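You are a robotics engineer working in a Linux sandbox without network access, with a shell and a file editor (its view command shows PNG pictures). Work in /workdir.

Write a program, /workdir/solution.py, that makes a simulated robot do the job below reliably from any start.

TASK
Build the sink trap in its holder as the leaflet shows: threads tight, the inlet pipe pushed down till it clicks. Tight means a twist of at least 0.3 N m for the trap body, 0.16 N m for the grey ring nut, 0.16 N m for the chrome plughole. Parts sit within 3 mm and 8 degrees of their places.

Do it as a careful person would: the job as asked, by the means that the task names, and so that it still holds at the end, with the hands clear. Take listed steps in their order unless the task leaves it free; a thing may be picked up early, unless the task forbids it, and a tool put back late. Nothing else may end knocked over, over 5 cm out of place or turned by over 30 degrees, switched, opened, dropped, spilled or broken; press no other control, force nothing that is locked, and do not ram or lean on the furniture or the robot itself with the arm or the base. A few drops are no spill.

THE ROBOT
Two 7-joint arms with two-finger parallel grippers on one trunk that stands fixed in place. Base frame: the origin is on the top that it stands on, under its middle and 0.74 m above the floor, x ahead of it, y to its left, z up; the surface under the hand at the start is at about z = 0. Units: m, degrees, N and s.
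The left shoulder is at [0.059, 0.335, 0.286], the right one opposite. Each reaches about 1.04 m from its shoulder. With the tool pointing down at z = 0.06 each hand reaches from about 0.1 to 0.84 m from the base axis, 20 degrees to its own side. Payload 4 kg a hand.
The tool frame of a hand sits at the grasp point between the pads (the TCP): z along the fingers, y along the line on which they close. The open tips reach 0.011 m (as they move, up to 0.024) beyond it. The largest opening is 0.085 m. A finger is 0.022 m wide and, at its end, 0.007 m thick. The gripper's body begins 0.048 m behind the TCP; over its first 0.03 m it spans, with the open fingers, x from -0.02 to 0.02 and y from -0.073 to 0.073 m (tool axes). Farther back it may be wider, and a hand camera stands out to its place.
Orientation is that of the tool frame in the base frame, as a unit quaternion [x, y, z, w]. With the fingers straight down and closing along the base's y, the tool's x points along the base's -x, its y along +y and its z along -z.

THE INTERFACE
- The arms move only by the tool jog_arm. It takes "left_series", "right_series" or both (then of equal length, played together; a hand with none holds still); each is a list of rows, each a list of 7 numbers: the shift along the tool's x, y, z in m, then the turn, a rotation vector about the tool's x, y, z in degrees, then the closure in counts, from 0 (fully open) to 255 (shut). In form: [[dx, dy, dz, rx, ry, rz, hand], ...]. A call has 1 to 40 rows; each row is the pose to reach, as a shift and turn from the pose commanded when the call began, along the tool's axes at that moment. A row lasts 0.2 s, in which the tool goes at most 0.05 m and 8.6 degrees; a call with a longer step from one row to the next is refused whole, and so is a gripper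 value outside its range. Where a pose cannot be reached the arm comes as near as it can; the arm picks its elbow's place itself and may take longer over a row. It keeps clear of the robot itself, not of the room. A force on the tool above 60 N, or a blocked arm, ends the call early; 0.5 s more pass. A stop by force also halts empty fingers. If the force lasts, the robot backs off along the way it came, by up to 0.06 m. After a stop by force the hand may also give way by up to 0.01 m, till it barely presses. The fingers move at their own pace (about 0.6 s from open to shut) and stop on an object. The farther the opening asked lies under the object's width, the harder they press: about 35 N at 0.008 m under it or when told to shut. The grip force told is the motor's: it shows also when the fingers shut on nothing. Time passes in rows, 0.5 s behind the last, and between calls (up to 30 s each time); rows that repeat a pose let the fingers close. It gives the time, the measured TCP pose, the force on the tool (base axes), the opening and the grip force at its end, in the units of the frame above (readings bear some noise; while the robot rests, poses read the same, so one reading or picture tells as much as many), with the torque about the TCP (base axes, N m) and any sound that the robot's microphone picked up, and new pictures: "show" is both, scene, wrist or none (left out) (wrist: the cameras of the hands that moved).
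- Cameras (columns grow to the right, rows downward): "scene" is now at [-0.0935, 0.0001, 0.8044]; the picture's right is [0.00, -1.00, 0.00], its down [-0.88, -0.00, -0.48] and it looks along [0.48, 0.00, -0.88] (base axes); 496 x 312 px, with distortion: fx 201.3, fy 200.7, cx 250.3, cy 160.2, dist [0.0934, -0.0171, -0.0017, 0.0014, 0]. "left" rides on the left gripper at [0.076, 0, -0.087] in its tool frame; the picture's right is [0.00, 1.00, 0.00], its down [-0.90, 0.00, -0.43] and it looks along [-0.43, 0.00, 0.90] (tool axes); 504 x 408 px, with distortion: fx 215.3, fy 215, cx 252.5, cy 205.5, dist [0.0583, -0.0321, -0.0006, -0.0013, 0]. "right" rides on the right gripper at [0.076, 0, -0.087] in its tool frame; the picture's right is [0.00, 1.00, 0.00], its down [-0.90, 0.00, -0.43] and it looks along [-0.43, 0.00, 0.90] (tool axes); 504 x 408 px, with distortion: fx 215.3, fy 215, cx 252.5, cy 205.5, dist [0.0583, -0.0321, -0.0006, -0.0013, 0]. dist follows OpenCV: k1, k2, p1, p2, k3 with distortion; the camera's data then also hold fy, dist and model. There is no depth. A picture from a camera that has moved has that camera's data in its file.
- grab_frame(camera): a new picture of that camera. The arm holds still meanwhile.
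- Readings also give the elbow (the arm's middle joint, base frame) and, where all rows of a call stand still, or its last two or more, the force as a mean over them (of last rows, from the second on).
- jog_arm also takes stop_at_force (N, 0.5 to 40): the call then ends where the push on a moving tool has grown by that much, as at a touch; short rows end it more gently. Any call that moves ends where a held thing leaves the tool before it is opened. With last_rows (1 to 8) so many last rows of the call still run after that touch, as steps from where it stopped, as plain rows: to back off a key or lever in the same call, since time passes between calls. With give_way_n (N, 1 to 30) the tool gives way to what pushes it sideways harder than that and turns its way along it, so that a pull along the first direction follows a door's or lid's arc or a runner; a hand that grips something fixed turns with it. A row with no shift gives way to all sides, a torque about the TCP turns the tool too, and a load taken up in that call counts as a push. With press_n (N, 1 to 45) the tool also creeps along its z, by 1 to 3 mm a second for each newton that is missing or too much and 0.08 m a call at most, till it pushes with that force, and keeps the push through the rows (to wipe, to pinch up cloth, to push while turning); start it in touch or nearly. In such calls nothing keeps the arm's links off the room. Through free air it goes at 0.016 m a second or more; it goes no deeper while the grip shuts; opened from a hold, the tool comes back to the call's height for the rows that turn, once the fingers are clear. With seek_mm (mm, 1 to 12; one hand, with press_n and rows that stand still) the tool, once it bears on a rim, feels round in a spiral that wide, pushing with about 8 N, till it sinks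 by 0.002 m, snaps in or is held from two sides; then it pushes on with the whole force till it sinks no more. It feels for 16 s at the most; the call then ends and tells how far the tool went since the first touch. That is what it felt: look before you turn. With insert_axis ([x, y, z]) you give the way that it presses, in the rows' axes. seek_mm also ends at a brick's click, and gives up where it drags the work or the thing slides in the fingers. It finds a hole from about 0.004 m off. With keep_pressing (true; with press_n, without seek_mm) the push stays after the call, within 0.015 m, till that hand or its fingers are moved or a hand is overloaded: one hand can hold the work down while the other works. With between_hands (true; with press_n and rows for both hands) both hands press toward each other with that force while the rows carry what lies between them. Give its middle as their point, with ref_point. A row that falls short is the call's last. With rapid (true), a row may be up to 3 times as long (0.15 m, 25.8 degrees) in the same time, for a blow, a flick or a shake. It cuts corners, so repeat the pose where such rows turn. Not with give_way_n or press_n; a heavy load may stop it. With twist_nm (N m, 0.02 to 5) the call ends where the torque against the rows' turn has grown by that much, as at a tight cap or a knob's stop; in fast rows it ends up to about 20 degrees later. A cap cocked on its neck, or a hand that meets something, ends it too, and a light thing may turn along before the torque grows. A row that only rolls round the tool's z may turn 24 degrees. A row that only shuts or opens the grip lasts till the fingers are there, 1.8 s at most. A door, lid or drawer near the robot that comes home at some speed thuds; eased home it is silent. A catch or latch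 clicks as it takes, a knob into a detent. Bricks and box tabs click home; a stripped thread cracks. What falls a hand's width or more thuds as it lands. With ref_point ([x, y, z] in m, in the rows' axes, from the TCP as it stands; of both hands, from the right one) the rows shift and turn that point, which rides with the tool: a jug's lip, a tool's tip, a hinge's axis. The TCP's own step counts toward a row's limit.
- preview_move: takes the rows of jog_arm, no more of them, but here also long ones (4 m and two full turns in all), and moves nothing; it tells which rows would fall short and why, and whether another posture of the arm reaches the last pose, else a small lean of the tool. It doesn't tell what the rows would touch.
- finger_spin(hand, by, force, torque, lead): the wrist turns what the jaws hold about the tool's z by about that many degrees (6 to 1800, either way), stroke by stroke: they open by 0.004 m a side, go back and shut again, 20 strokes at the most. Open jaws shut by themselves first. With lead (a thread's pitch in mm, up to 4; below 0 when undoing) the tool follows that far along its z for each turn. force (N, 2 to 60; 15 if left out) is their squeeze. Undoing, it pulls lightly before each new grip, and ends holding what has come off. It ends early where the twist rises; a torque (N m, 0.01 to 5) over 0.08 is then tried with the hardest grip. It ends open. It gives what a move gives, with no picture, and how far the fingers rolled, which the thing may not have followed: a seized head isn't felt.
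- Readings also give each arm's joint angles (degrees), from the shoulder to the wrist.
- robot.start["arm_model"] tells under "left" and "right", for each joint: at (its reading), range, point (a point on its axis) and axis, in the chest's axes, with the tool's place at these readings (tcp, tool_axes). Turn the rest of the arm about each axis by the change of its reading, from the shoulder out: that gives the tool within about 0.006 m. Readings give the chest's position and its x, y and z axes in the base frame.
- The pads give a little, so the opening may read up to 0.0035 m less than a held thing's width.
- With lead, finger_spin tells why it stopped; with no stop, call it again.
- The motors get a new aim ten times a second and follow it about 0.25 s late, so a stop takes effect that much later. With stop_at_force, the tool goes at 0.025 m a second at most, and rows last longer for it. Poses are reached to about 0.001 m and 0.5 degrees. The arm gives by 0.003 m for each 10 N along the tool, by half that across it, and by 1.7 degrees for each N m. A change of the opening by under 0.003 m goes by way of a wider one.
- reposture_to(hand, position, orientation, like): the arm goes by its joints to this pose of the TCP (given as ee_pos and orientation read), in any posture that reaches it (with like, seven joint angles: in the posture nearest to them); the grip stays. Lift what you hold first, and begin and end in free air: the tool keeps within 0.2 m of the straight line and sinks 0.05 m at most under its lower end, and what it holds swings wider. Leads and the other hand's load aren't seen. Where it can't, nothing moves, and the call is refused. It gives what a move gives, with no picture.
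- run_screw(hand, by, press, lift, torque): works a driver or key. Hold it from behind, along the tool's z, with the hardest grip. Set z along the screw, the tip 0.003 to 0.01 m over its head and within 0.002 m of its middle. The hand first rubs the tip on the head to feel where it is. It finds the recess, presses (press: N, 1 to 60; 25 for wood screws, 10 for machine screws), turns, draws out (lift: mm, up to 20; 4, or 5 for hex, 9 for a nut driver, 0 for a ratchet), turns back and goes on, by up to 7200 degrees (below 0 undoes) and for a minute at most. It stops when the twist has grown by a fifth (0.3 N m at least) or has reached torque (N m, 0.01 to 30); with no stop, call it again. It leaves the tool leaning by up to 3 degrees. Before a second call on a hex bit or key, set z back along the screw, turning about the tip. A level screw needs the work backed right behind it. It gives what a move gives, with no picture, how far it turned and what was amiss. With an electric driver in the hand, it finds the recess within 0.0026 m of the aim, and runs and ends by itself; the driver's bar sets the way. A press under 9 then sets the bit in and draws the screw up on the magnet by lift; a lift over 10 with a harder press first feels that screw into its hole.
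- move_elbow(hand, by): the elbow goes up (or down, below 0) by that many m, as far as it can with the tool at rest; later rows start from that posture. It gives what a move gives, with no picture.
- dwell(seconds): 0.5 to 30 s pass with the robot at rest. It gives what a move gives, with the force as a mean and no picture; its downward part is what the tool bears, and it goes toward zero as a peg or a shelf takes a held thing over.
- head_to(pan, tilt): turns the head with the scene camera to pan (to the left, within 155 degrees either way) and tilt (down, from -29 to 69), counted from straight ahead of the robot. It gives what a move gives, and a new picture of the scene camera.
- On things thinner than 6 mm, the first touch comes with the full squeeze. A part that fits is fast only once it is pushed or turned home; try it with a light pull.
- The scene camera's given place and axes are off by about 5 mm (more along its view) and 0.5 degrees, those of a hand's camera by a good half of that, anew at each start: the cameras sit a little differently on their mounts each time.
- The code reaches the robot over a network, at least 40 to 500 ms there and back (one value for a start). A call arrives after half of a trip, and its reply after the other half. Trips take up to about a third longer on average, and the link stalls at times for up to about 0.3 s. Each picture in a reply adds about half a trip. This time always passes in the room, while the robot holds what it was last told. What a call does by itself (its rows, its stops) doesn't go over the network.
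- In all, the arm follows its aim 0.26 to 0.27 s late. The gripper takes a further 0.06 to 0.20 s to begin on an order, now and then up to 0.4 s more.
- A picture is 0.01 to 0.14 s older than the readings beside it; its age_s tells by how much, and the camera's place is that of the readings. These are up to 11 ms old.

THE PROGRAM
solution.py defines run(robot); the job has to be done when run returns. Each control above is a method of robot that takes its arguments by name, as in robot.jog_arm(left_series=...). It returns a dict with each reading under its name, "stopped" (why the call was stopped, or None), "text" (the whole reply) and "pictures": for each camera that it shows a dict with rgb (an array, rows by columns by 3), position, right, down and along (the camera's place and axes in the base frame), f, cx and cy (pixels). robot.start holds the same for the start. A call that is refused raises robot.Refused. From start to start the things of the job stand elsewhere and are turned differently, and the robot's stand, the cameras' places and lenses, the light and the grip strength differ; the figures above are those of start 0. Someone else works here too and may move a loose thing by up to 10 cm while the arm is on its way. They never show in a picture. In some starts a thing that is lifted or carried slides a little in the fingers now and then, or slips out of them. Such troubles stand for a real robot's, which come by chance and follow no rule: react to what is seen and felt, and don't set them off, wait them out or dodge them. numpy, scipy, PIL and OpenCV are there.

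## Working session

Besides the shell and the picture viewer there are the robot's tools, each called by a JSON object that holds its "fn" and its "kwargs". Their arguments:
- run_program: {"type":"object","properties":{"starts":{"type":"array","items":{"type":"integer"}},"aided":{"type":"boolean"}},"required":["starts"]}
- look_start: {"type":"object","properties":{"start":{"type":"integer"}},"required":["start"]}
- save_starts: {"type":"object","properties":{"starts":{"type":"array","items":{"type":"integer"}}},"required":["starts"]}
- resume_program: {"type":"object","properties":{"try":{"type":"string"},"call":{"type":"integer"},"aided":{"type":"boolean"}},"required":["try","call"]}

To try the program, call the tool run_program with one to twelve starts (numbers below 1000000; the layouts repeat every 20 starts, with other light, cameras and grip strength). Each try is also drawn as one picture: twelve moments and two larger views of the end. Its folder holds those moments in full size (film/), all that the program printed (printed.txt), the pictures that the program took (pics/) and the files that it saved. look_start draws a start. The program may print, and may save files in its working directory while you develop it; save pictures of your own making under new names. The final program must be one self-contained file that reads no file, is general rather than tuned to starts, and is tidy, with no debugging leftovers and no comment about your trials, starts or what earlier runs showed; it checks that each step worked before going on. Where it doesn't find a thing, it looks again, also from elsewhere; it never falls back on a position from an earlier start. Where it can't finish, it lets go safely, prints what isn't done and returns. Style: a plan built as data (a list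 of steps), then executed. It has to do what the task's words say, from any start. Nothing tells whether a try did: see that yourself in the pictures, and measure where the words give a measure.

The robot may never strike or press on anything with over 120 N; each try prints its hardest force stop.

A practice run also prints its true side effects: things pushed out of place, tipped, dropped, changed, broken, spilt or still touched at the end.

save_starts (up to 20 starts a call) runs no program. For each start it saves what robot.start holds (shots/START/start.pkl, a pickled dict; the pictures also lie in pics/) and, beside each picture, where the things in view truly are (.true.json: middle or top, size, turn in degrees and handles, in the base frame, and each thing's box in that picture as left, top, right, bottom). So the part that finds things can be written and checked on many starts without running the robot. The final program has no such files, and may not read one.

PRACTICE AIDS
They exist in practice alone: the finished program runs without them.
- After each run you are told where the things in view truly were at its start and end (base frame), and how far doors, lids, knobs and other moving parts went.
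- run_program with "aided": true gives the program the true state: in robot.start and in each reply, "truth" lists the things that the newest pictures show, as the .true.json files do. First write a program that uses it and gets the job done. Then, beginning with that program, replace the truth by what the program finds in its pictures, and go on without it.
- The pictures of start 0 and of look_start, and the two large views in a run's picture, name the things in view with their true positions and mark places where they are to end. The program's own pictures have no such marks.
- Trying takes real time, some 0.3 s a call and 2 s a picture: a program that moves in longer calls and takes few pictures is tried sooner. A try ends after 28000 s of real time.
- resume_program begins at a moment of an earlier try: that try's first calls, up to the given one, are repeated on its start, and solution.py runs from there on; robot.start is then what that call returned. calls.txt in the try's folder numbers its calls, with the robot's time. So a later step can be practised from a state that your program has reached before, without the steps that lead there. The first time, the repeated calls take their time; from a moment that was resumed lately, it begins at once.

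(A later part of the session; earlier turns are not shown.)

{"fn": "run_program", "kwargs": {"starts": [100,101,102,103,104,105,106,107,108,109,110,111]}}

```text
start 100: the program ran to its end; ended at 898 s after 432 calls; force stops 0; side effects: none; picture: runs/050_start100/film.png
truly, at the start (base frame, m): trap bottom middle [0.401, 0.115, 0.026], turned -4.0 degrees; black sealing ring middle [0.26, 0.038, 0.012], turned -116.0 degrees; red seal middle [0.243, 0.147, 0.006], turned -42.0 degrees; blue stopper middle [0.349, -0.192, 0.014], turned 151.0 degrees; trap body middle [0.488, 0.224, 0.036], turned -7.0 degrees; grey ring nut middle [0.272, -0.132, 0.009], turned -175.0 degrees; inlet pipe middle [0.179, -0.251, 0.036], turned 103.0 degrees; chrome plughole middle [0.268, -0.226, 0.014], turned -169.0 degrees; trap leaflet middle [0.593, -0.127, 0.133], turned -93.0 degrees; seal rest middle [0.26, 0.038, 0.005], turned -116.0 degrees; cross handle middle [0.368, 0.54, 0.142], turned -90.0 degrees; red scrap tray middle [0.298, 0.36, 0.009], turned -90.0 degrees; brass tap head middle [0.368, 0.54, 0.111], turned -90.0 degrees; tap leaflet middle [0.631, 0.52, 0.133], turned -90.0 degrees
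truly, at the end (base frame, m): trap bottom middle [0.368, -0.03, 0.032], turned -29.0 degrees; blue stopper middle [0.368, -0.029, 0.176], turned 161.0 degrees; trap body middle [0.368, -0.044, 0.085], turned -88.0 degrees; grey ring nut middle [0.368, -0.03, 0.123], turned -120.0 degrees; inlet pipe middle [0.368, -0.03, 0.123], turned 145.0 degrees; chrome plughole middle [0.368, -0.03, 0.157], turned -128.0 degrees; cross handle middle [0.368, 0.54, 0.142], turned -90.0 degrees; brass tap head middle [0.368, 0.54, 0.111], turned -90.0 degrees; dark peg middle [0.258, -0.618, 0.065], turned -90.0 degrees; pale dowel middle [0.208, -0.618, 0.049], turned -90.0 degrees; pale dowel middle [0.258, -0.568, 0.049], turned -90.0 degrees; pale dowel middle [0.208, -0.568, 0.049], turned -90.0 degrees; pale dowel middle [0.158, -0.618, 0.049], turned -90.0 degrees; pale dowel middle [0.158, -0.568, 0.049], turned -90.0 degrees; dowel block middle [0.208, -0.593, 0.013], turned -90.0 degrees; rack foot middle [0.31, -0.685, 0.02], turned -90.0 degrees
done: find the holder and the parts
done: set the trap bottom into the holder
done: lay the black ring over its thread
done: make room for the outlet
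done: screw on the trap body
done: lay in the red seal
done: screw on the grey ring nut
done: push in the inlet pipe till it clicks
done: screw in the chrome plughole
done: put in the blue stopper
done: see that the pipe's catch still holds

start 101: the program ran to its end; ended at 758 s after 388 calls; force stops 0; side effects: none; picture: runs/050_start101/film.png
truly, at the start (base frame, m): trap bottom middle [0.351, 0.223, 0.026], turned -49.0 degrees; black sealing ring middle [0.265, 0.072, 0.012], turned -108.0 degrees; red seal middle [0.474, 0.116, 0.006], turned -98.0 degrees; blue stopper middle [0.248, -0.192, 0.014], turned -118.0 degrees; trap body middle [0.159, 0.05, 0.036], turned 106.0 degrees; grey ring nut middle [0.196, -0.072, 0.009], turned 122.0 degrees; inlet pipe middle [0.322, -0.177, 0.036], turned 168.0 degrees; chrome plughole middle [0.473, -0.135, 0.014], turned -149.0 degrees; red scrap tray middle [0.298, 0.36, 0.009], turned -90.0 degrees; cross handle middle [0.368, 0.54, 0.142], turned -90.0 degrees; trap leaflet middle [0.631, -0.05, 0.133], turned -91.0 degrees; tap leaflet middle [0.631, 0.52, 0.133], turned -90.0 degrees; brass tap head middle [0.368, 0.54, 0.111], turned -90.0 degrees; seal rest middle [0.265, 0.072, 0.005], turned -108.0 degrees
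truly, at the end (base frame, m): trap bottom middle [0.368, -0.03, 0.032], turned -89.0 degrees; blue stopper middle [0.368, -0.029, 0.176], turned -97.0 degrees; trap body middle [0.368, -0.044, 0.085], turned -87.0 degrees; grey ring nut middle [0.368, -0.03, 0.123], turned 151.0 degrees; inlet pipe middle [0.368, -0.03, 0.123], turned -179.0 degrees; chrome plughole middle [0.368, -0.03, 0.157], turned -142.0 degrees; cross handle middle [0.368, 0.54, 0.142], turned -90.0 degrees; brass tap head middle [0.368, 0.54, 0.111], turned -90.0 degrees; dark peg middle [0.258, -0.618, 0.065], turned -90.0 degrees; pale dowel middle [0.208, -0.618, 0.049], turned -90.0 degrees; pale dowel middle [0.258, -0.568, 0.049], turned -90.0 degrees; pale dowel middle [0.208, -0.568, 0.049], turned -90.0 degrees; pale dowel middle [0.158, -0.618, 0.049], turned -90.0 degrees; pale dowel middle [0.158, -0.568, 0.049], turned -90.0 degrees; dowel block middle [0.208, -0.593, 0.013], turned -90.0 degrees; rack foot middle [0.31, -0.685, 0.02], turned -90.0 degrees
done: find the holder and the parts
done: set the trap bottom into the holder
done: lay the black ring over its thread
done: make room for the outlet
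done: screw on the trap body
done: lay in the red seal
done: screw on the grey ring nut
done: push in the inlet pipe till it clicks
done: screw in the chrome plughole
done: put in the blue stopper
done: see that the pipe's catch still holds

start 102: the program ran to its end; ended at 980 s after 417 calls; force stops 0; side effects: none; picture: runs/050_start102/film.png
truly, at the start (base frame, m): trap bottom middle [0.24, -0.005, 0.026], turned -61.0 degrees; black sealing ring middle [0.307, 0.116, 0.012], turned -113.0 degrees; red seal middle [0.251, 0.25, 0.006], turned 127.0 degrees; blue stopper middle [0.169, -0.222, 0.014], turned -20.0 degrees; trap body middle [0.462, 0.202, 0.036], turned 130.0 degrees; grey ring nut middle [0.437, 0.079, 0.009], turned -72.0 degrees; inlet pipe middle [0.421, -0.195, 0.036], turned 72.0 degrees; chrome plughole middle [0.306, -0.138, 0.014], turned 151.0 degrees; trap leaflet middle [0.631, -0.044, 0.133], turned -90.0 degrees; cross handle middle [0.368, 0.54, 0.142], turned -90.0 degrees; red scrap tray middle [0.298, 0.36, 0.009], turned -90.0 degrees; seal rest middle [0.307, 0.116, 0.005], turned -113.0 degrees; brass tap head middle [0.368, 0.54, 0.111], turned -90.0 degrees; tap leaflet middle [0.631, 0.52, 0.133], turned -90.0 degrees
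truly, at the end (base frame, m): trap bottom middle [0.368, -0.03, 0.032], turned -29.0 degrees; blue stopper middle [0.367, -0.029, 0.176], turned 0.0 degrees; trap body middle [0.368, -0.044, 0.085], turned -89.0 degrees; grey ring nut middle [0.368, -0.03, 0.123], turned -33.0 degrees; inlet pipe middle [0.368, -0.03, 0.123], turned 96.0 degrees; chrome plughole middle [0.368, -0.03, 0.157], turned -130.0 degrees; cross handle middle [0.368, 0.54, 0.142], turned -90.0 degrees; brass tap head middle [0.368, 0.54, 0.111], turned -90.0 degrees; dark peg middle [0.258, -0.618, 0.065], turned -90.0 degrees; pale dowel middle [0.208, -0.618, 0.049], turned -90.0 degrees; pale dowel middle [0.258, -0.568, 0.049], turned -90.0 degrees; pale dowel middle [0.208, -0.568, 0.049], turned -90.0 degrees; pale dowel middle [0.158, -0.618, 0.049], turned -90.0 degrees; pale dowel middle [0.158, -0.568, 0.049], turned -90.0 degrees; dowel block middle [0.208, -0.593, 0.013], turned -90.0 degrees; rack foot middle [0.31, -0.685, 0.02], turned -90.0 degrees
done: find the holder and the parts
done: set the trap bottom into the holder
done: lay the black ring over its thread
done: make room for the outlet
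done: screw on the trap body
done: lay in the red seal
done: screw on the grey ring nut
done: push in the inlet pipe till it clicks
done: screw in the chrome plughole
done: put in the blue stopper
done: see that the pipe's catch still holds

start 103: the program ran to its end; ended at 823 s after 396 calls; force stops 0; side effects: none; picture: runs/050_start103/film.png
truly, at the start (base frame, m): trap bottom middle [0.255, -0.258, 0.026], turned -80.0 degrees; black sealing ring middle [0.32, 0.018, 0.012], turned -119.0 degrees; red seal middle [0.373, 0.117, 0.006], turned 158.0 degrees; blue stopper middle [0.258, -0.129, 0.014], turned 97.0 degrees; trap body middle [0.134, 0.027, 0.036], turned -127.0 degrees; grey ring nut middle [0.369, -0.367, 0.009], turned 171.0 degrees; inlet pipe middle [0.409, -0.253, 0.036], turned -49.0 degrees; chrome plughole middle [0.451, 0.001, 0.014], turned 89.0 degrees; seal rest middle [0.32, 0.018, 0.005], turned -119.0 degrees; trap leaflet middle [0.628, -0.214, 0.133], turned -90.0 degrees; red scrap tray middle [0.298, 0.26, 0.009], turned -90.0 degrees; pale dowel middle [0.258, -0.668, 0.049], turned -90.0 degrees; cross handle middle [0.368, 0.44, 0.142], turned -90.0 degrees; pale dowel middle [0.208, -0.668, 0.049], turned -90.0 degrees; dark peg middle [0.258, -0.718, 0.065], turned -90.0 degrees; brass tap head middle [0.368, 0.44, 0.111], turned -90.0 degrees
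truly, at the end (base frame, m): trap bottom middle [0.368, -0.131, 0.032], turned -90.0 degrees; blue stopper middle [0.368, -0.13, 0.176], turned 107.0 degrees; trap body middle [0.369, -0.145, 0.085], turned -87.0 degrees; grey ring nut middle [0.368, -0.131, 0.123], turned -137.0 degrees; inlet pipe middle [0.368, -0.131, 0.123], turned -7.0 degrees; chrome plughole middle [0.368, -0.131, 0.157], turned 98.0 degrees; cross handle middle [0.368, 0.44, 0.142], turned -90.0 degrees; dark peg middle [0.258, -0.718, 0.065], turned -90.0 degrees; pale dowel middle [0.258, -0.668, 0.049], turned -90.0 degrees; pale dowel middle [0.208, -0.668, 0.049], turned -90.0 degrees; pale dowel middle [0.158, -0.668, 0.049], turned -90.0 degrees; pale dowel middle [0.208, -0.718, 0.049], turned -90.0 degrees; brass tap head middle [0.368, 0.44, 0.111], turned -90.0 degrees; pale dowel middle [0.158, -0.718, 0.049], turned -90.0 degrees; dowel block middle [0.208, -0.693, 0.013], turned -90.0 degrees; rack foot middle [0.31, -0.785, 0.02], turned -90.0 degrees
done: find the holder and the parts
done: set the trap bottom into the holder
done: lay the black ring over its thread
done: make room for the outlet
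done: screw on the trap body
done: lay in the red seal
done: screw on the grey ring nut
done: push in the inlet pipe till it clicks
done: screw in the chrome plughole
done: put in the blue stopper
done: see that the pipe's catch still holds

start 104: the program ran to its end; ended at 884 s after 433 calls; force stops 0; side effects: none; picture: runs/050_start104/film.png
truly, at the start (base frame, m): trap bottom middle [0.267, -0.034, 0.026], turned 48.0 degrees; black sealing ring middle [0.277, 0.11, 0.012], turned -108.0 degrees; red seal middle [0.221, 0.262, 0.006], turned 129.0 degrees; blue stopper middle [0.3, -0.292, 0.014], turned -20.0 degrees; trap body middle [0.394, 0.122, 0.036], turned 164.0 degrees; grey ring nut middle [0.429, -0.16, 0.009], turned 34.0 degrees; inlet pipe middle [0.418, -0.256, 0.036], turned -48.0 degrees; chrome plughole middle [0.174, 0.048, 0.014], turned 79.0 degrees; trap leaflet middle [0.627, -0.051, 0.133], turned -90.0 degrees; red scrap tray middle [0.298, 0.36, 0.009], turned -90.0 degrees; seal rest middle [0.277, 0.11, 0.005], turned -108.0 degrees; cross handle middle [0.368, 0.54, 0.142], turned -90.0 degrees; tap leaflet middle [0.631, 0.52, 0.133], turned -90.0 degrees; brass tap head middle [0.368, 0.54, 0.111], turned -90.0 degrees
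truly, at the end (base frame, m): trap bottom middle [0.368, -0.03, 0.032], turned 29.0 degrees; black sealing ring middle [0.367, -0.031, 0.046], turned -150.0 degrees; blue stopper middle [0.367, -0.03, 0.176], turned 9.0 degrees; trap body middle [0.368, -0.045, 0.085], turned -88.0 degrees; grey ring nut middle [0.368, -0.03, 0.123], turned 19.0 degrees; inlet pipe middle [0.368, -0.03, 0.123], turned -6.0 degrees; chrome plughole middle [0.368, -0.03, 0.157], turned 68.0 degrees; cross handle middle [0.368, 0.54, 0.142], turned -90.0 degrees; brass tap head middle [0.368, 0.54, 0.111], turned -90.0 degrees; dark peg middle [0.258, -0.618, 0.065], turned -90.0 degrees; pale dowel middle [0.208, -0.618, 0.049], turned -90.0 degrees; pale dowel middle [0.258, -0.568, 0.049], turned -90.0 degrees; pale dowel middle [0.208, -0.568, 0.049], turned -90.0 degrees; pale dowel middle [0.158, -0.618, 0.049], turned -90.0 degrees; pale dowel middle [0.158, -0.568, 0.049], turned -90.0 degrees; dowel block middle [0.208, -0.593, 0.013], turned -90.0 degrees
done: find the holder and the parts
done: set the trap bottom into the holder
done: lay the black ring over its thread
done: make room for the outlet
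done: screw on the trap body
done: lay in the red seal
done: screw on the grey ring nut
done: push in the inlet pipe till it clicks
done: screw in the chrome plughole
done: put in the blue stopper
done: see that the pipe's catch still holds

start 105: the program ran to its end; ended at 1174 s after 505 calls; force stops 0; side effects: none; picture: runs/050_start105/film.png
truly, at the start (base frame, m): trap bottom middle [0.231, -0.194, 0.026], turned 131.0 degrees; black sealing ring middle [0.333, 0.064, 0.012], turned -57.0 degrees; red seal middle [0.18, -0.027, 0.006], turned -55.0 degrees; blue stopper middle [0.388, -0.328, 0.014], turned 23.0 degrees; trap body middle [0.455, 0.193, 0.036], turned -77.0 degrees; grey ring nut middle [0.472, -0.053, 0.009], turned 127.0 degrees; inlet pipe middle [0.383, -0.212, 0.036], turned -19.0 degrees; chrome plughole middle [0.349, -0.456, 0.014], turned -111.0 degrees; trap leaflet middle [0.632, -0.14, 0.133], turned -91.0 degrees; seal rest middle [0.333, 0.064, 0.005], turned -57.0 degrees; red scrap tray middle [0.298, 0.26, 0.009], turned -90.0 degrees; tap leaflet middle [0.632, 0.42, 0.133], turned -90.0 degrees
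truly, at the end (base frame, m): trap bottom middle [0.368, -0.13, 0.032], turned 151.0 degrees; blue stopper middle [0.368, -0.129, 0.176], turned 65.0 degrees; trap body middle [0.369, -0.144, 0.085], turned -87.0 degrees; grey ring nut middle [0.368, -0.13, 0.123], turned 126.0 degrees; inlet pipe middle [0.368, -0.13, 0.123], turned -35.0 degrees; chrome plughole middle [0.368, -0.13, 0.157], turned 8.0 degrees; cross handle middle [0.368, 0.44, 0.142], turned -90.0 degrees; dark peg middle [0.258, -0.718, 0.065], turned -90.0 degrees; pale dowel middle [0.258, -0.668, 0.049], turned -90.0 degrees; pale dowel middle [0.208, -0.668, 0.049], turned -90.0 degrees; pale dowel middle [0.158, -0.668, 0.049], turned -90.0 degrees; pale dowel middle [0.208, -0.718, 0.049], turned -90.0 degrees; brass tap head middle [0.368, 0.44, 0.111], turned -90.0 degrees; pale dowel middle [0.158, -0.718, 0.049], turned -90.0 degrees; dowel block middle [0.208, -0.693, 0.013], turned -90.0 degrees; rack foot middle [0.31, -0.785, 0.02], turned -90.0 degrees
done: find the holder and the parts
done: set the trap bottom into the holder
done: lay the black ring over its thread
done: make room for the outlet
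done: screw on the trap body
done: lay in the red seal
done: screw on the grey ring nut
done: push in the inlet pipe till it clicks
done: screw in the chrome plughole
done: put in the blue stopper
done: see that the pipe's catch still holds

start 106: the program ran to its end; ended at 931 s after 432 calls; force stops 0; side effects: none; picture: runs/050_start106/film.png
truly, at the start (base frame, m): trap bottom middle [0.423, 0.294, 0.026], turned -13.0 degrees; black sealing ring middle [0.326, 0.132, 0.012], turned -105.0 degrees; red seal middle [0.123, 0.133, 0.006], turned 11.0 degrees; blue stopper middle [0.394, -0.152, 0.014], turned 68.0 degrees; trap body middle [0.436, 0.137, 0.036], turned -90.0 degrees; grey ring nut middle [0.128, -0.187, 0.009], turned 59.0 degrees; inlet pipe middle [0.355, -0.296, 0.036], turned 177.0 degrees; chrome plughole middle [0.174, -0.012, 0.014], turned 108.0 degrees; trap leaflet middle [0.62, -0.145, 0.133], turned -89.0 degrees; seal rest middle [0.326, 0.132, 0.005], turned -105.0 degrees; red scrap tray middle [0.298, 0.36, 0.009], turned -90.0 degrees; cross handle middle [0.368, 0.54, 0.142], turned -90.0 degrees; brass tap head middle [0.368, 0.54, 0.111], turned -90.0 degrees; tap leaflet middle [0.632, 0.52, 0.133], turned -90.0 degrees
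truly, at the end (base frame, m): trap bottom middle [0.367, -0.03, 0.032], turned -89.0 degrees; blue stopper middle [0.368, -0.031, 0.176], turned 139.0 degrees; trap body middle [0.368, -0.044, 0.085], turned -87.0 degrees; grey ring nut middle [0.368, -0.03, 0.123], turned 138.0 degrees; inlet pipe middle [0.368, -0.03, 0.123], turned -139.0 degrees; chrome plughole middle [0.368, -0.03, 0.157], turned 96.0 degrees; cross handle middle [0.368, 0.54, 0.142], turned -90.0 degrees; brass tap head middle [0.368, 0.54, 0.111], turned -90.0 degrees; dark peg middle [0.258, -0.618, 0.065], turned -90.0 degrees; pale dowel middle [0.208, -0.618, 0.049], turned -90.0 degrees; pale dowel middle [0.258, -0.568, 0.049], turned -90.0 degrees; pale dowel middle [0.208, -0.568, 0.049], turned -90.0 degrees; pale dowel middle [0.158, -0.618, 0.049], turned -90.0 degrees; pale dowel middle [0.158, -0.568, 0.049], turned -90.0 degrees; dowel block middle [0.208, -0.593, 0.013], turned -90.0 degrees; rack foot middle [0.31, -0.685, 0.02], turned -90.0 degrees
done: find the holder and the parts
done: set the trap bottom into the holder
done: lay the black ring over its thread
done: make room for the outlet
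done: screw on the trap body
done: lay in the red seal
done: screw on the grey ring nut
done: push in the inlet pipe till it clicks
done: screw in the chrome plughole
done: put in the blue stopper
done: see that the pipe's catch still holds

start 107: the program ran to its end; ended at 1020 s after 468 calls; force stops 0; side effects: none; picture: runs/050_start107/film.png
truly, at the start (base frame, m): trap bottom middle [0.161, 0.1, 0.026], turned -21.0 degrees; black sealing ring middle [0.282, 0.138, 0.012], turned -69.0 degrees; red seal middle [0.226, -0.085, 0.006], turned -107.0 degrees; blue stopper middle [0.443, -0.219, 0.014], turned -153.0 degrees; trap body middle [0.403, 0.135, 0.036], turned -105.0 degrees; grey ring nut middle [0.398, -0.122, 0.009], turned 71.0 degrees; inlet pipe middle [0.489, -0.082, 0.036], turned -91.0 degrees; chrome plughole middle [0.277, -0.261, 0.014], turned -68.0 degrees; trap leaflet middle [0.632, -0.03, 0.133], turned -90.0 degrees; seal rest middle [0.282, 0.138, 0.005], turned -69.0 degrees; red scrap tray middle [0.298, 0.36, 0.009], turned -90.0 degrees; cross handle middle [0.368, 0.54, 0.142], turned -90.0 degrees; brass tap head middle [0.368, 0.54, 0.111], turned -90.0 degrees
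truly, at the end (base frame, m): trap bottom middle [0.368, -0.03, 0.032], turned -28.0 degrees; blue stopper middle [0.368, -0.029, 0.176], turned -122.0 degrees; trap body middle [0.369, -0.044, 0.085], turned -87.0 degrees; grey ring nut middle [0.368, -0.03, 0.123], turned 85.0 degrees; inlet pipe middle [0.368, -0.03, 0.123], turned -86.0 degrees; chrome plughole middle [0.368, -0.03, 0.157], turned -43.0 degrees; cross handle middle [0.368, 0.54, 0.142], turned -90.0 degrees; brass tap head middle [0.368, 0.54, 0.111], turned -90.0 degrees; dark peg middle [0.258, -0.618, 0.065], turned -90.0 degrees; pale dowel middle [0.208, -0.618, 0.049], turned -90.0 degrees; pale dowel middle [0.258, -0.568, 0.049], turned -90.0 degrees; pale dowel middle [0.208, -0.568, 0.049], turned -90.0 degrees; pale dowel middle [0.158, -0.618, 0.049], turned -90.0 degrees; pale dowel middle [0.158, -0.568, 0.049], turned -90.0 degrees; dowel block middle [0.208, -0.593, 0.013], turned -90.0 degrees; rack foot middle [0.31, -0.685, 0.02], turned -90.0 degrees
done: find the holder and the parts
done: set the trap bottom into the holder
done: lay the black ring over its thread
done: make room for the outlet
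done: screw on the trap body
done: lay in the red seal
done: screw on the grey ring nut
done: push in the inlet pipe till it clicks
done: screw in the chrome plughole
done: put in the blue stopper
done: see that the pipe's catch still holds

start 108: the program ran to its end; ended at 914 s after 448 calls; force stops 0; side effects: none; picture: runs/050_start108/film.png
truly, at the start (base frame, m): trap bottom middle [0.278, -0.146, 0.026], turned -98.0 degrees; black sealing ring middle [0.215, 0.176, 0.012], turned -100.0 degrees; red seal middle [0.213, 0.291, 0.006], turned 153.0 degrees; blue stopper middle [0.158, -0.293, 0.014], turned 62.0 degrees; trap body middle [0.324, 0.171, 0.036], turned 50.0 degrees; grey ring nut middle [0.083, 0.111, 0.009], turned -7.0 degrees; inlet pipe middle [0.384, -0.11, 0.036], turned -9.0 degrees; chrome plughole middle [0.0, -0.102, 0.014], turned 12.0 degrees; trap leaflet middle [0.532, 0.02, 0.133], turned -90.0 degrees; tap leaflet middle [0.531, 0.57, 0.133], turned -90.0 degrees; seal rest middle [0.215, 0.176, 0.005], turned -100.0 degrees; brass tap head middle [0.268, 0.59, 0.111], turned -90.0 degrees; red scrap tray middle [0.198, 0.41, 0.009], turned -90.0 degrees
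truly, at the end (base frame, m): trap bottom middle [0.268, 0.02, 0.032], turned -88.0 degrees; blue stopper middle [0.268, 0.02, 0.176], turned 42.0 degrees; trap body middle [0.269, 0.006, 0.085], turned -87.0 degrees; grey ring nut middle [0.268, 0.02, 0.123], turned -31.0 degrees; inlet pipe middle [0.268, 0.02, 0.123], turned 26.0 degrees; chrome plughole middle [0.268, 0.02, 0.157], turned 82.0 degrees; cross handle middle [0.268, 0.59, 0.142], turned -90.0 degrees; brass tap head middle [0.268, 0.59, 0.111], turned -90.0 degrees; dark peg middle [0.158, -0.568, 0.065], turned -90.0 degrees; pale dowel middle [0.158, -0.518, 0.049], turned -90.0 degrees; pale dowel middle [0.108, -0.568, 0.049], turned -90.0 degrees; rack foot middle [0.21, -0.635, 0.02], turned -90.0 degrees; pale dowel middle [0.108, -0.518, 0.049], turned -90.0 degrees; pale dowel middle [0.058, -0.568, 0.049], turned -90.0 degrees; pale dowel middle [0.058, -0.518, 0.049], turned -90.0 degrees; dowel block middle [0.108, -0.543, 0.013], turned -90.0 degrees
done: find the holder and the parts
done: set the trap bottom into the holder
done: lay the black ring over its thread
done: make room for the outlet
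done: screw on the trap body
done: lay in the red seal
done: screw on the grey ring nut
done: push in the inlet pipe till it clicks
done: screw in the chrome plughole
done: put in the blue stopper
done: see that the pipe's catch still holds

start 109: the program ran to its end; ended at 978 s after 463 calls; force stops 0; side effects: none; picture: runs/050_start109/film.png
truly, at the start (base frame, m): trap bottom middle [0.228, 0.002, 0.026], turned 122.0 degrees; black sealing ring middle [0.335, 0.105, 0.012], turned -123.0 degrees; red seal middle [0.46, 0.231, 0.006], turned 135.0 degrees; blue stopper middle [0.118, -0.135, 0.014], turned -98.0 degrees; trap body middle [0.455, 0.084, 0.036], turned 150.0 degrees; grey ring nut middle [0.272, -0.188, 0.009], turned 79.0 degrees; inlet pipe middle [0.149, -0.265, 0.036], turned 50.0 degrees; chrome plughole middle [0.381, -0.219, 0.014], turned 53.0 degrees; trap leaflet middle [0.627, -0.036, 0.133], turned -91.0 degrees; seal rest middle [0.335, 0.105, 0.005], turned -123.0 degrees; red scrap tray middle [0.298, 0.36, 0.009], turned -90.0 degrees; cross handle middle [0.368, 0.54, 0.142], turned -90.0 degrees; brass tap head middle [0.368, 0.54, 0.111], turned -90.0 degrees
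truly, at the end (base frame, m): trap bottom middle [0.368, -0.03, 0.032], turned 151.0 degrees; blue stopper middle [0.368, -0.031, 0.176], turned -78.0 degrees; trap body middle [0.369, -0.045, 0.085], turned -88.0 degrees; grey ring nut middle [0.368, -0.03, 0.123], turned 136.0 degrees; inlet pipe middle [0.368, -0.03, 0.123], turned 51.0 degrees; chrome plughole middle [0.368, -0.03, 0.157], turned 81.0 degrees; cross handle middle [0.368, 0.54, 0.142], turned -90.0 degrees; brass tap head middle [0.368, 0.54, 0.111], turned -90.0 degrees; dark peg middle [0.258, -0.618, 0.065], turned -90.0 degrees; pale dowel middle [0.208, -0.618, 0.049], turned -90.0 degrees; pale dowel middle [0.258, -0.568, 0.049], turned -90.0 degrees; pale dowel middle [0.208, -0.568, 0.049], turned -90.0 degrees; pale dowel middle [0.158, -0.618, 0.049], turned -90.0 degrees; pale dowel middle [0.158, -0.568, 0.049], turned -90.0 degrees; dowel block middle [0.208, -0.593, 0.013], turned -90.0 degrees; rack foot middle [0.31, -0.685, 0.02], turned -90.0 degrees
done: find the holder and the parts
done: set the trap bottom into the holder
done: lay the black ring over its thread
done: make room for the outlet
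done: screw on the trap body
done: lay in the red seal
done: screw on the grey ring nut
done: push in the inlet pipe till it clicks
done: screw in the chrome plughole
done: put in the blue stopper
done: see that the pipe's catch still holds

start 110: the program ran to its end; ended at 891 s after 433 calls; force stops 0; side effects: none; picture: runs/050_start110/film.png
truly, at the start (base frame, m): trap bottom middle [0.409, 0.196, 0.026], turned -72.0 degrees; black sealing ring middle [0.221, 0.026, 0.012], turned -100.0 degrees; red seal middle [0.306, 0.052, 0.006], turned -79.0 degrees; blue stopper middle [0.357, -0.225, 0.014], turned 70.0 degrees; trap body middle [0.304, 0.17, 0.036], turned 99.0 degrees; grey ring nut middle [0.288, -0.299, 0.009], turned -88.0 degrees; inlet pipe middle [0.247, -0.059, 0.036], turned -146.0 degrees; chrome plughole middle [0.375, -0.334, 0.014], turned 150.0 degrees; trap leaflet middle [0.611, -0.176, 0.133], turned -88.0 degrees; cross handle middle [0.368, 0.49, 0.142], turned -90.0 degrees; brass tap head middle [0.368, 0.49, 0.111], turned -90.0 degrees; tap leaflet middle [0.632, 0.47, 0.133], turned -90.0 degrees; red scrap tray middle [0.298, 0.31, 0.009], turned -90.0 degrees; seal rest middle [0.221, 0.026, 0.005], turned -100.0 degrees
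truly, at the end (base frame, m): trap bottom middle [0.368, -0.08, 0.032], turned -90.0 degrees; blue stopper middle [0.367, -0.08, 0.176], turned 89.0 degrees; trap body middle [0.368, -0.095, 0.085], turned -90.0 degrees; grey ring nut middle [0.368, -0.08, 0.123], turned -102.0 degrees; inlet pipe middle [0.368, -0.08, 0.123], turned -143.0 degrees; chrome plughole middle [0.368, -0.08, 0.157], turned -164.0 degrees; cross handle middle [0.368, 0.49, 0.142], turned -90.0 degrees; dark peg middle [0.258, -0.668, 0.065], turned -90.0 degrees; pale dowel middle [0.258, -0.618, 0.049], turned -90.0 degrees; brass tap head middle [0.368, 0.49, 0.111], turned -90.0 degrees; pale dowel middle [0.208, -0.618, 0.049], turned -90.0 degrees; pale dowel middle [0.208, -0.668, 0.049], turned -90.0 degrees; pale dowel middle [0.158, -0.618, 0.049], turned -90.0 degrees; pale dowel middle [0.158, -0.668, 0.049], turned -90.0 degrees; dowel block middle [0.208, -0.643, 0.013], turned -90.0 degrees; rack foot middle [0.31, -0.735, 0.02], turned -90.0 degrees
done: find the holder and the parts
done: set the trap bottom into the holder
done: lay the black ring over its thread
done: make room for the outlet
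done: screw on the trap body
done: lay in the red seal
done: screw on the grey ring nut
done: push in the inlet pipe till it clicks
done: screw in the chrome plughole
done: put in the blue stopper
done: see that the pipe's catch still holds

start 111: the program ran to its end; ended at 792 s after 378 calls; force stops 0; side effects: none; picture: runs/050_start111/film.png
truly, at the start (base frame, m): trap bottom middle [0.368, 0.266, 0.026], turned 152.0 degrees; black sealing ring middle [0.338, 0.149, 0.012], turned -77.0 degrees; red seal middle [0.144, -0.042, 0.006], turned 89.0 degrees; blue stopper middle [0.146, 0.064, 0.014], turned 173.0 degrees; trap body middle [0.243, 0.251, 0.036], turned -109.0 degrees; grey ring nut middle [0.419, -0.131, 0.009], turned 140.0 degrees; inlet pipe middle [0.29, -0.108, 0.036], turned 145.0 degrees; chrome plughole middle [0.313, -0.225, 0.014], turned 171.0 degrees; trap leaflet middle [0.582, 0.02, 0.133], turned -90.0 degrees; cross handle middle [0.318, 0.59, 0.142], turned -90.0 degrees; tap leaflet middle [0.582, 0.57, 0.133], turned -90.0 degrees; brass tap head middle [0.318, 0.59, 0.111], turned -90.0 degrees; seal rest middle [0.338, 0.149, 0.005], turned -77.0 degrees; red scrap tray middle [0.248, 0.41, 0.009], turned -90.0 degrees
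truly, at the end (base frame, m): trap bottom middle [0.319, 0.02, 0.032], turned 90.0 degrees; blue stopper middle [0.318, 0.02, 0.176], turned 153.0 degrees; trap body middle [0.319, 0.005, 0.085], turned -88.0 degrees; grey ring nut middle [0.318, 0.02, 0.123], turned 156.0 degrees; inlet pipe middle [0.318, 0.02, 0.123], turned 168.0 degrees; chrome plughole middle [0.318, 0.02, 0.157], turned -141.0 degrees; cross handle middle [0.318, 0.59, 0.142], turned -90.0 degrees; brass tap head middle [0.318, 0.59, 0.111], turned -90.0 degrees; dark peg middle [0.208, -0.568, 0.065], turned -90.0 degrees; pale dowel middle [0.158, -0.568, 0.049], turned -90.0 degrees; pale dowel middle [0.208, -0.518, 0.049], turned -90.0 degrees; pale dowel middle [0.158, -0.518, 0.049], turned -90.0 degrees; pale dowel middle [0.108, -0.568, 0.049], turned -90.0 degrees; rack foot middle [0.26, -0.635, 0.02], turned -90.0 degrees; pale dowel middle [0.108, -0.518, 0.049], turned -90.0 degrees; dowel block middle [0.158, -0.543, 0.013], turned -90.0 degrees
done: find the holder and the parts
done: set the trap bottom into the holder
done: lay the black ring over its thread
done: make room for the outlet
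done: screw on the trap body
done: lay in the red seal
done: screw on the grey ring nut
done: push in the inlet pipe till it clicks
done: screw in the chrome plughole
done: put in the blue stopper
done: see that the pipe's catch still holds
```

```bash
cd /workdir && cp solution.py old/solution_050.py && ls runs/050_start105 && head -20 runs/050_start105/calls.txt && ls runs/050_start105/pics | head -10 && ls runs/050_start105/pics | wc -l && for d in runs/050_start1*; do echo $d $(grep -c grab_frame $d/calls.txt) $(wc -l < $d/calls.txt); done; cat runs/050_start105/pics/$(ls runs/050_start105/pics | grep json | sed -n 10p)
```

```text
calls.txt
film
film.png
pics
printed.txt
solution.py
1 6.1 s jog_arm
2 8.0 s reposture_to
3 9.1 s jog_arm
4 14.3 s jog_arm
5 18.4 s reposture_to
6 21.5 s jog_arm
7 21.8 s grab_frame
8 24.5 s jog_arm
9 24.7 s grab_frame
10 27.3 s jog_arm
11 27.5 s grab_frame
12 32.6 s jog_arm
13 33.9 s reposture_to
14 37.0 s jog_arm
15 37.2 s grab_frame
16 40.0 s jog_arm
17 40.2 s grab_frame
18 42.7 s jog_arm
19 42.9 s grab_frame
20 47.5 s jog_arm
000_left.json
000_left.png
000_right.json
000_right.png
000_scene.json
000_scene.png
010_left.json
010_left.png
012_left.json
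012_left.png
242
runs/050_start100 98 432
runs/050_start101 82 388
runs/050_start102 91 417
runs/050_start103 91 396
runs/050_start104 100 433
runs/050_start105 118 505
runs/050_start106 98 432
runs/050_start107 100 468
runs/050_start108 100 448
runs/050_start109 107 463
runs/050_start110 91 433
runs/050_start111 82 378
{"position": [0.3455, -0.109, 0.286], "right": [0.7174, 0.6967, 0.0007], "down": [0.6274, -0.6464, 0.4341], "along": [0.3029, -0.311, -0.9009], "f": 215.3, "cx": 252.5, "cy": 205.5, "fy": 215.0, "dist": [0.0583, -0.0321, -0.0006, -0.0013, 0], "model": "radial", "age_s": 0.031}
```

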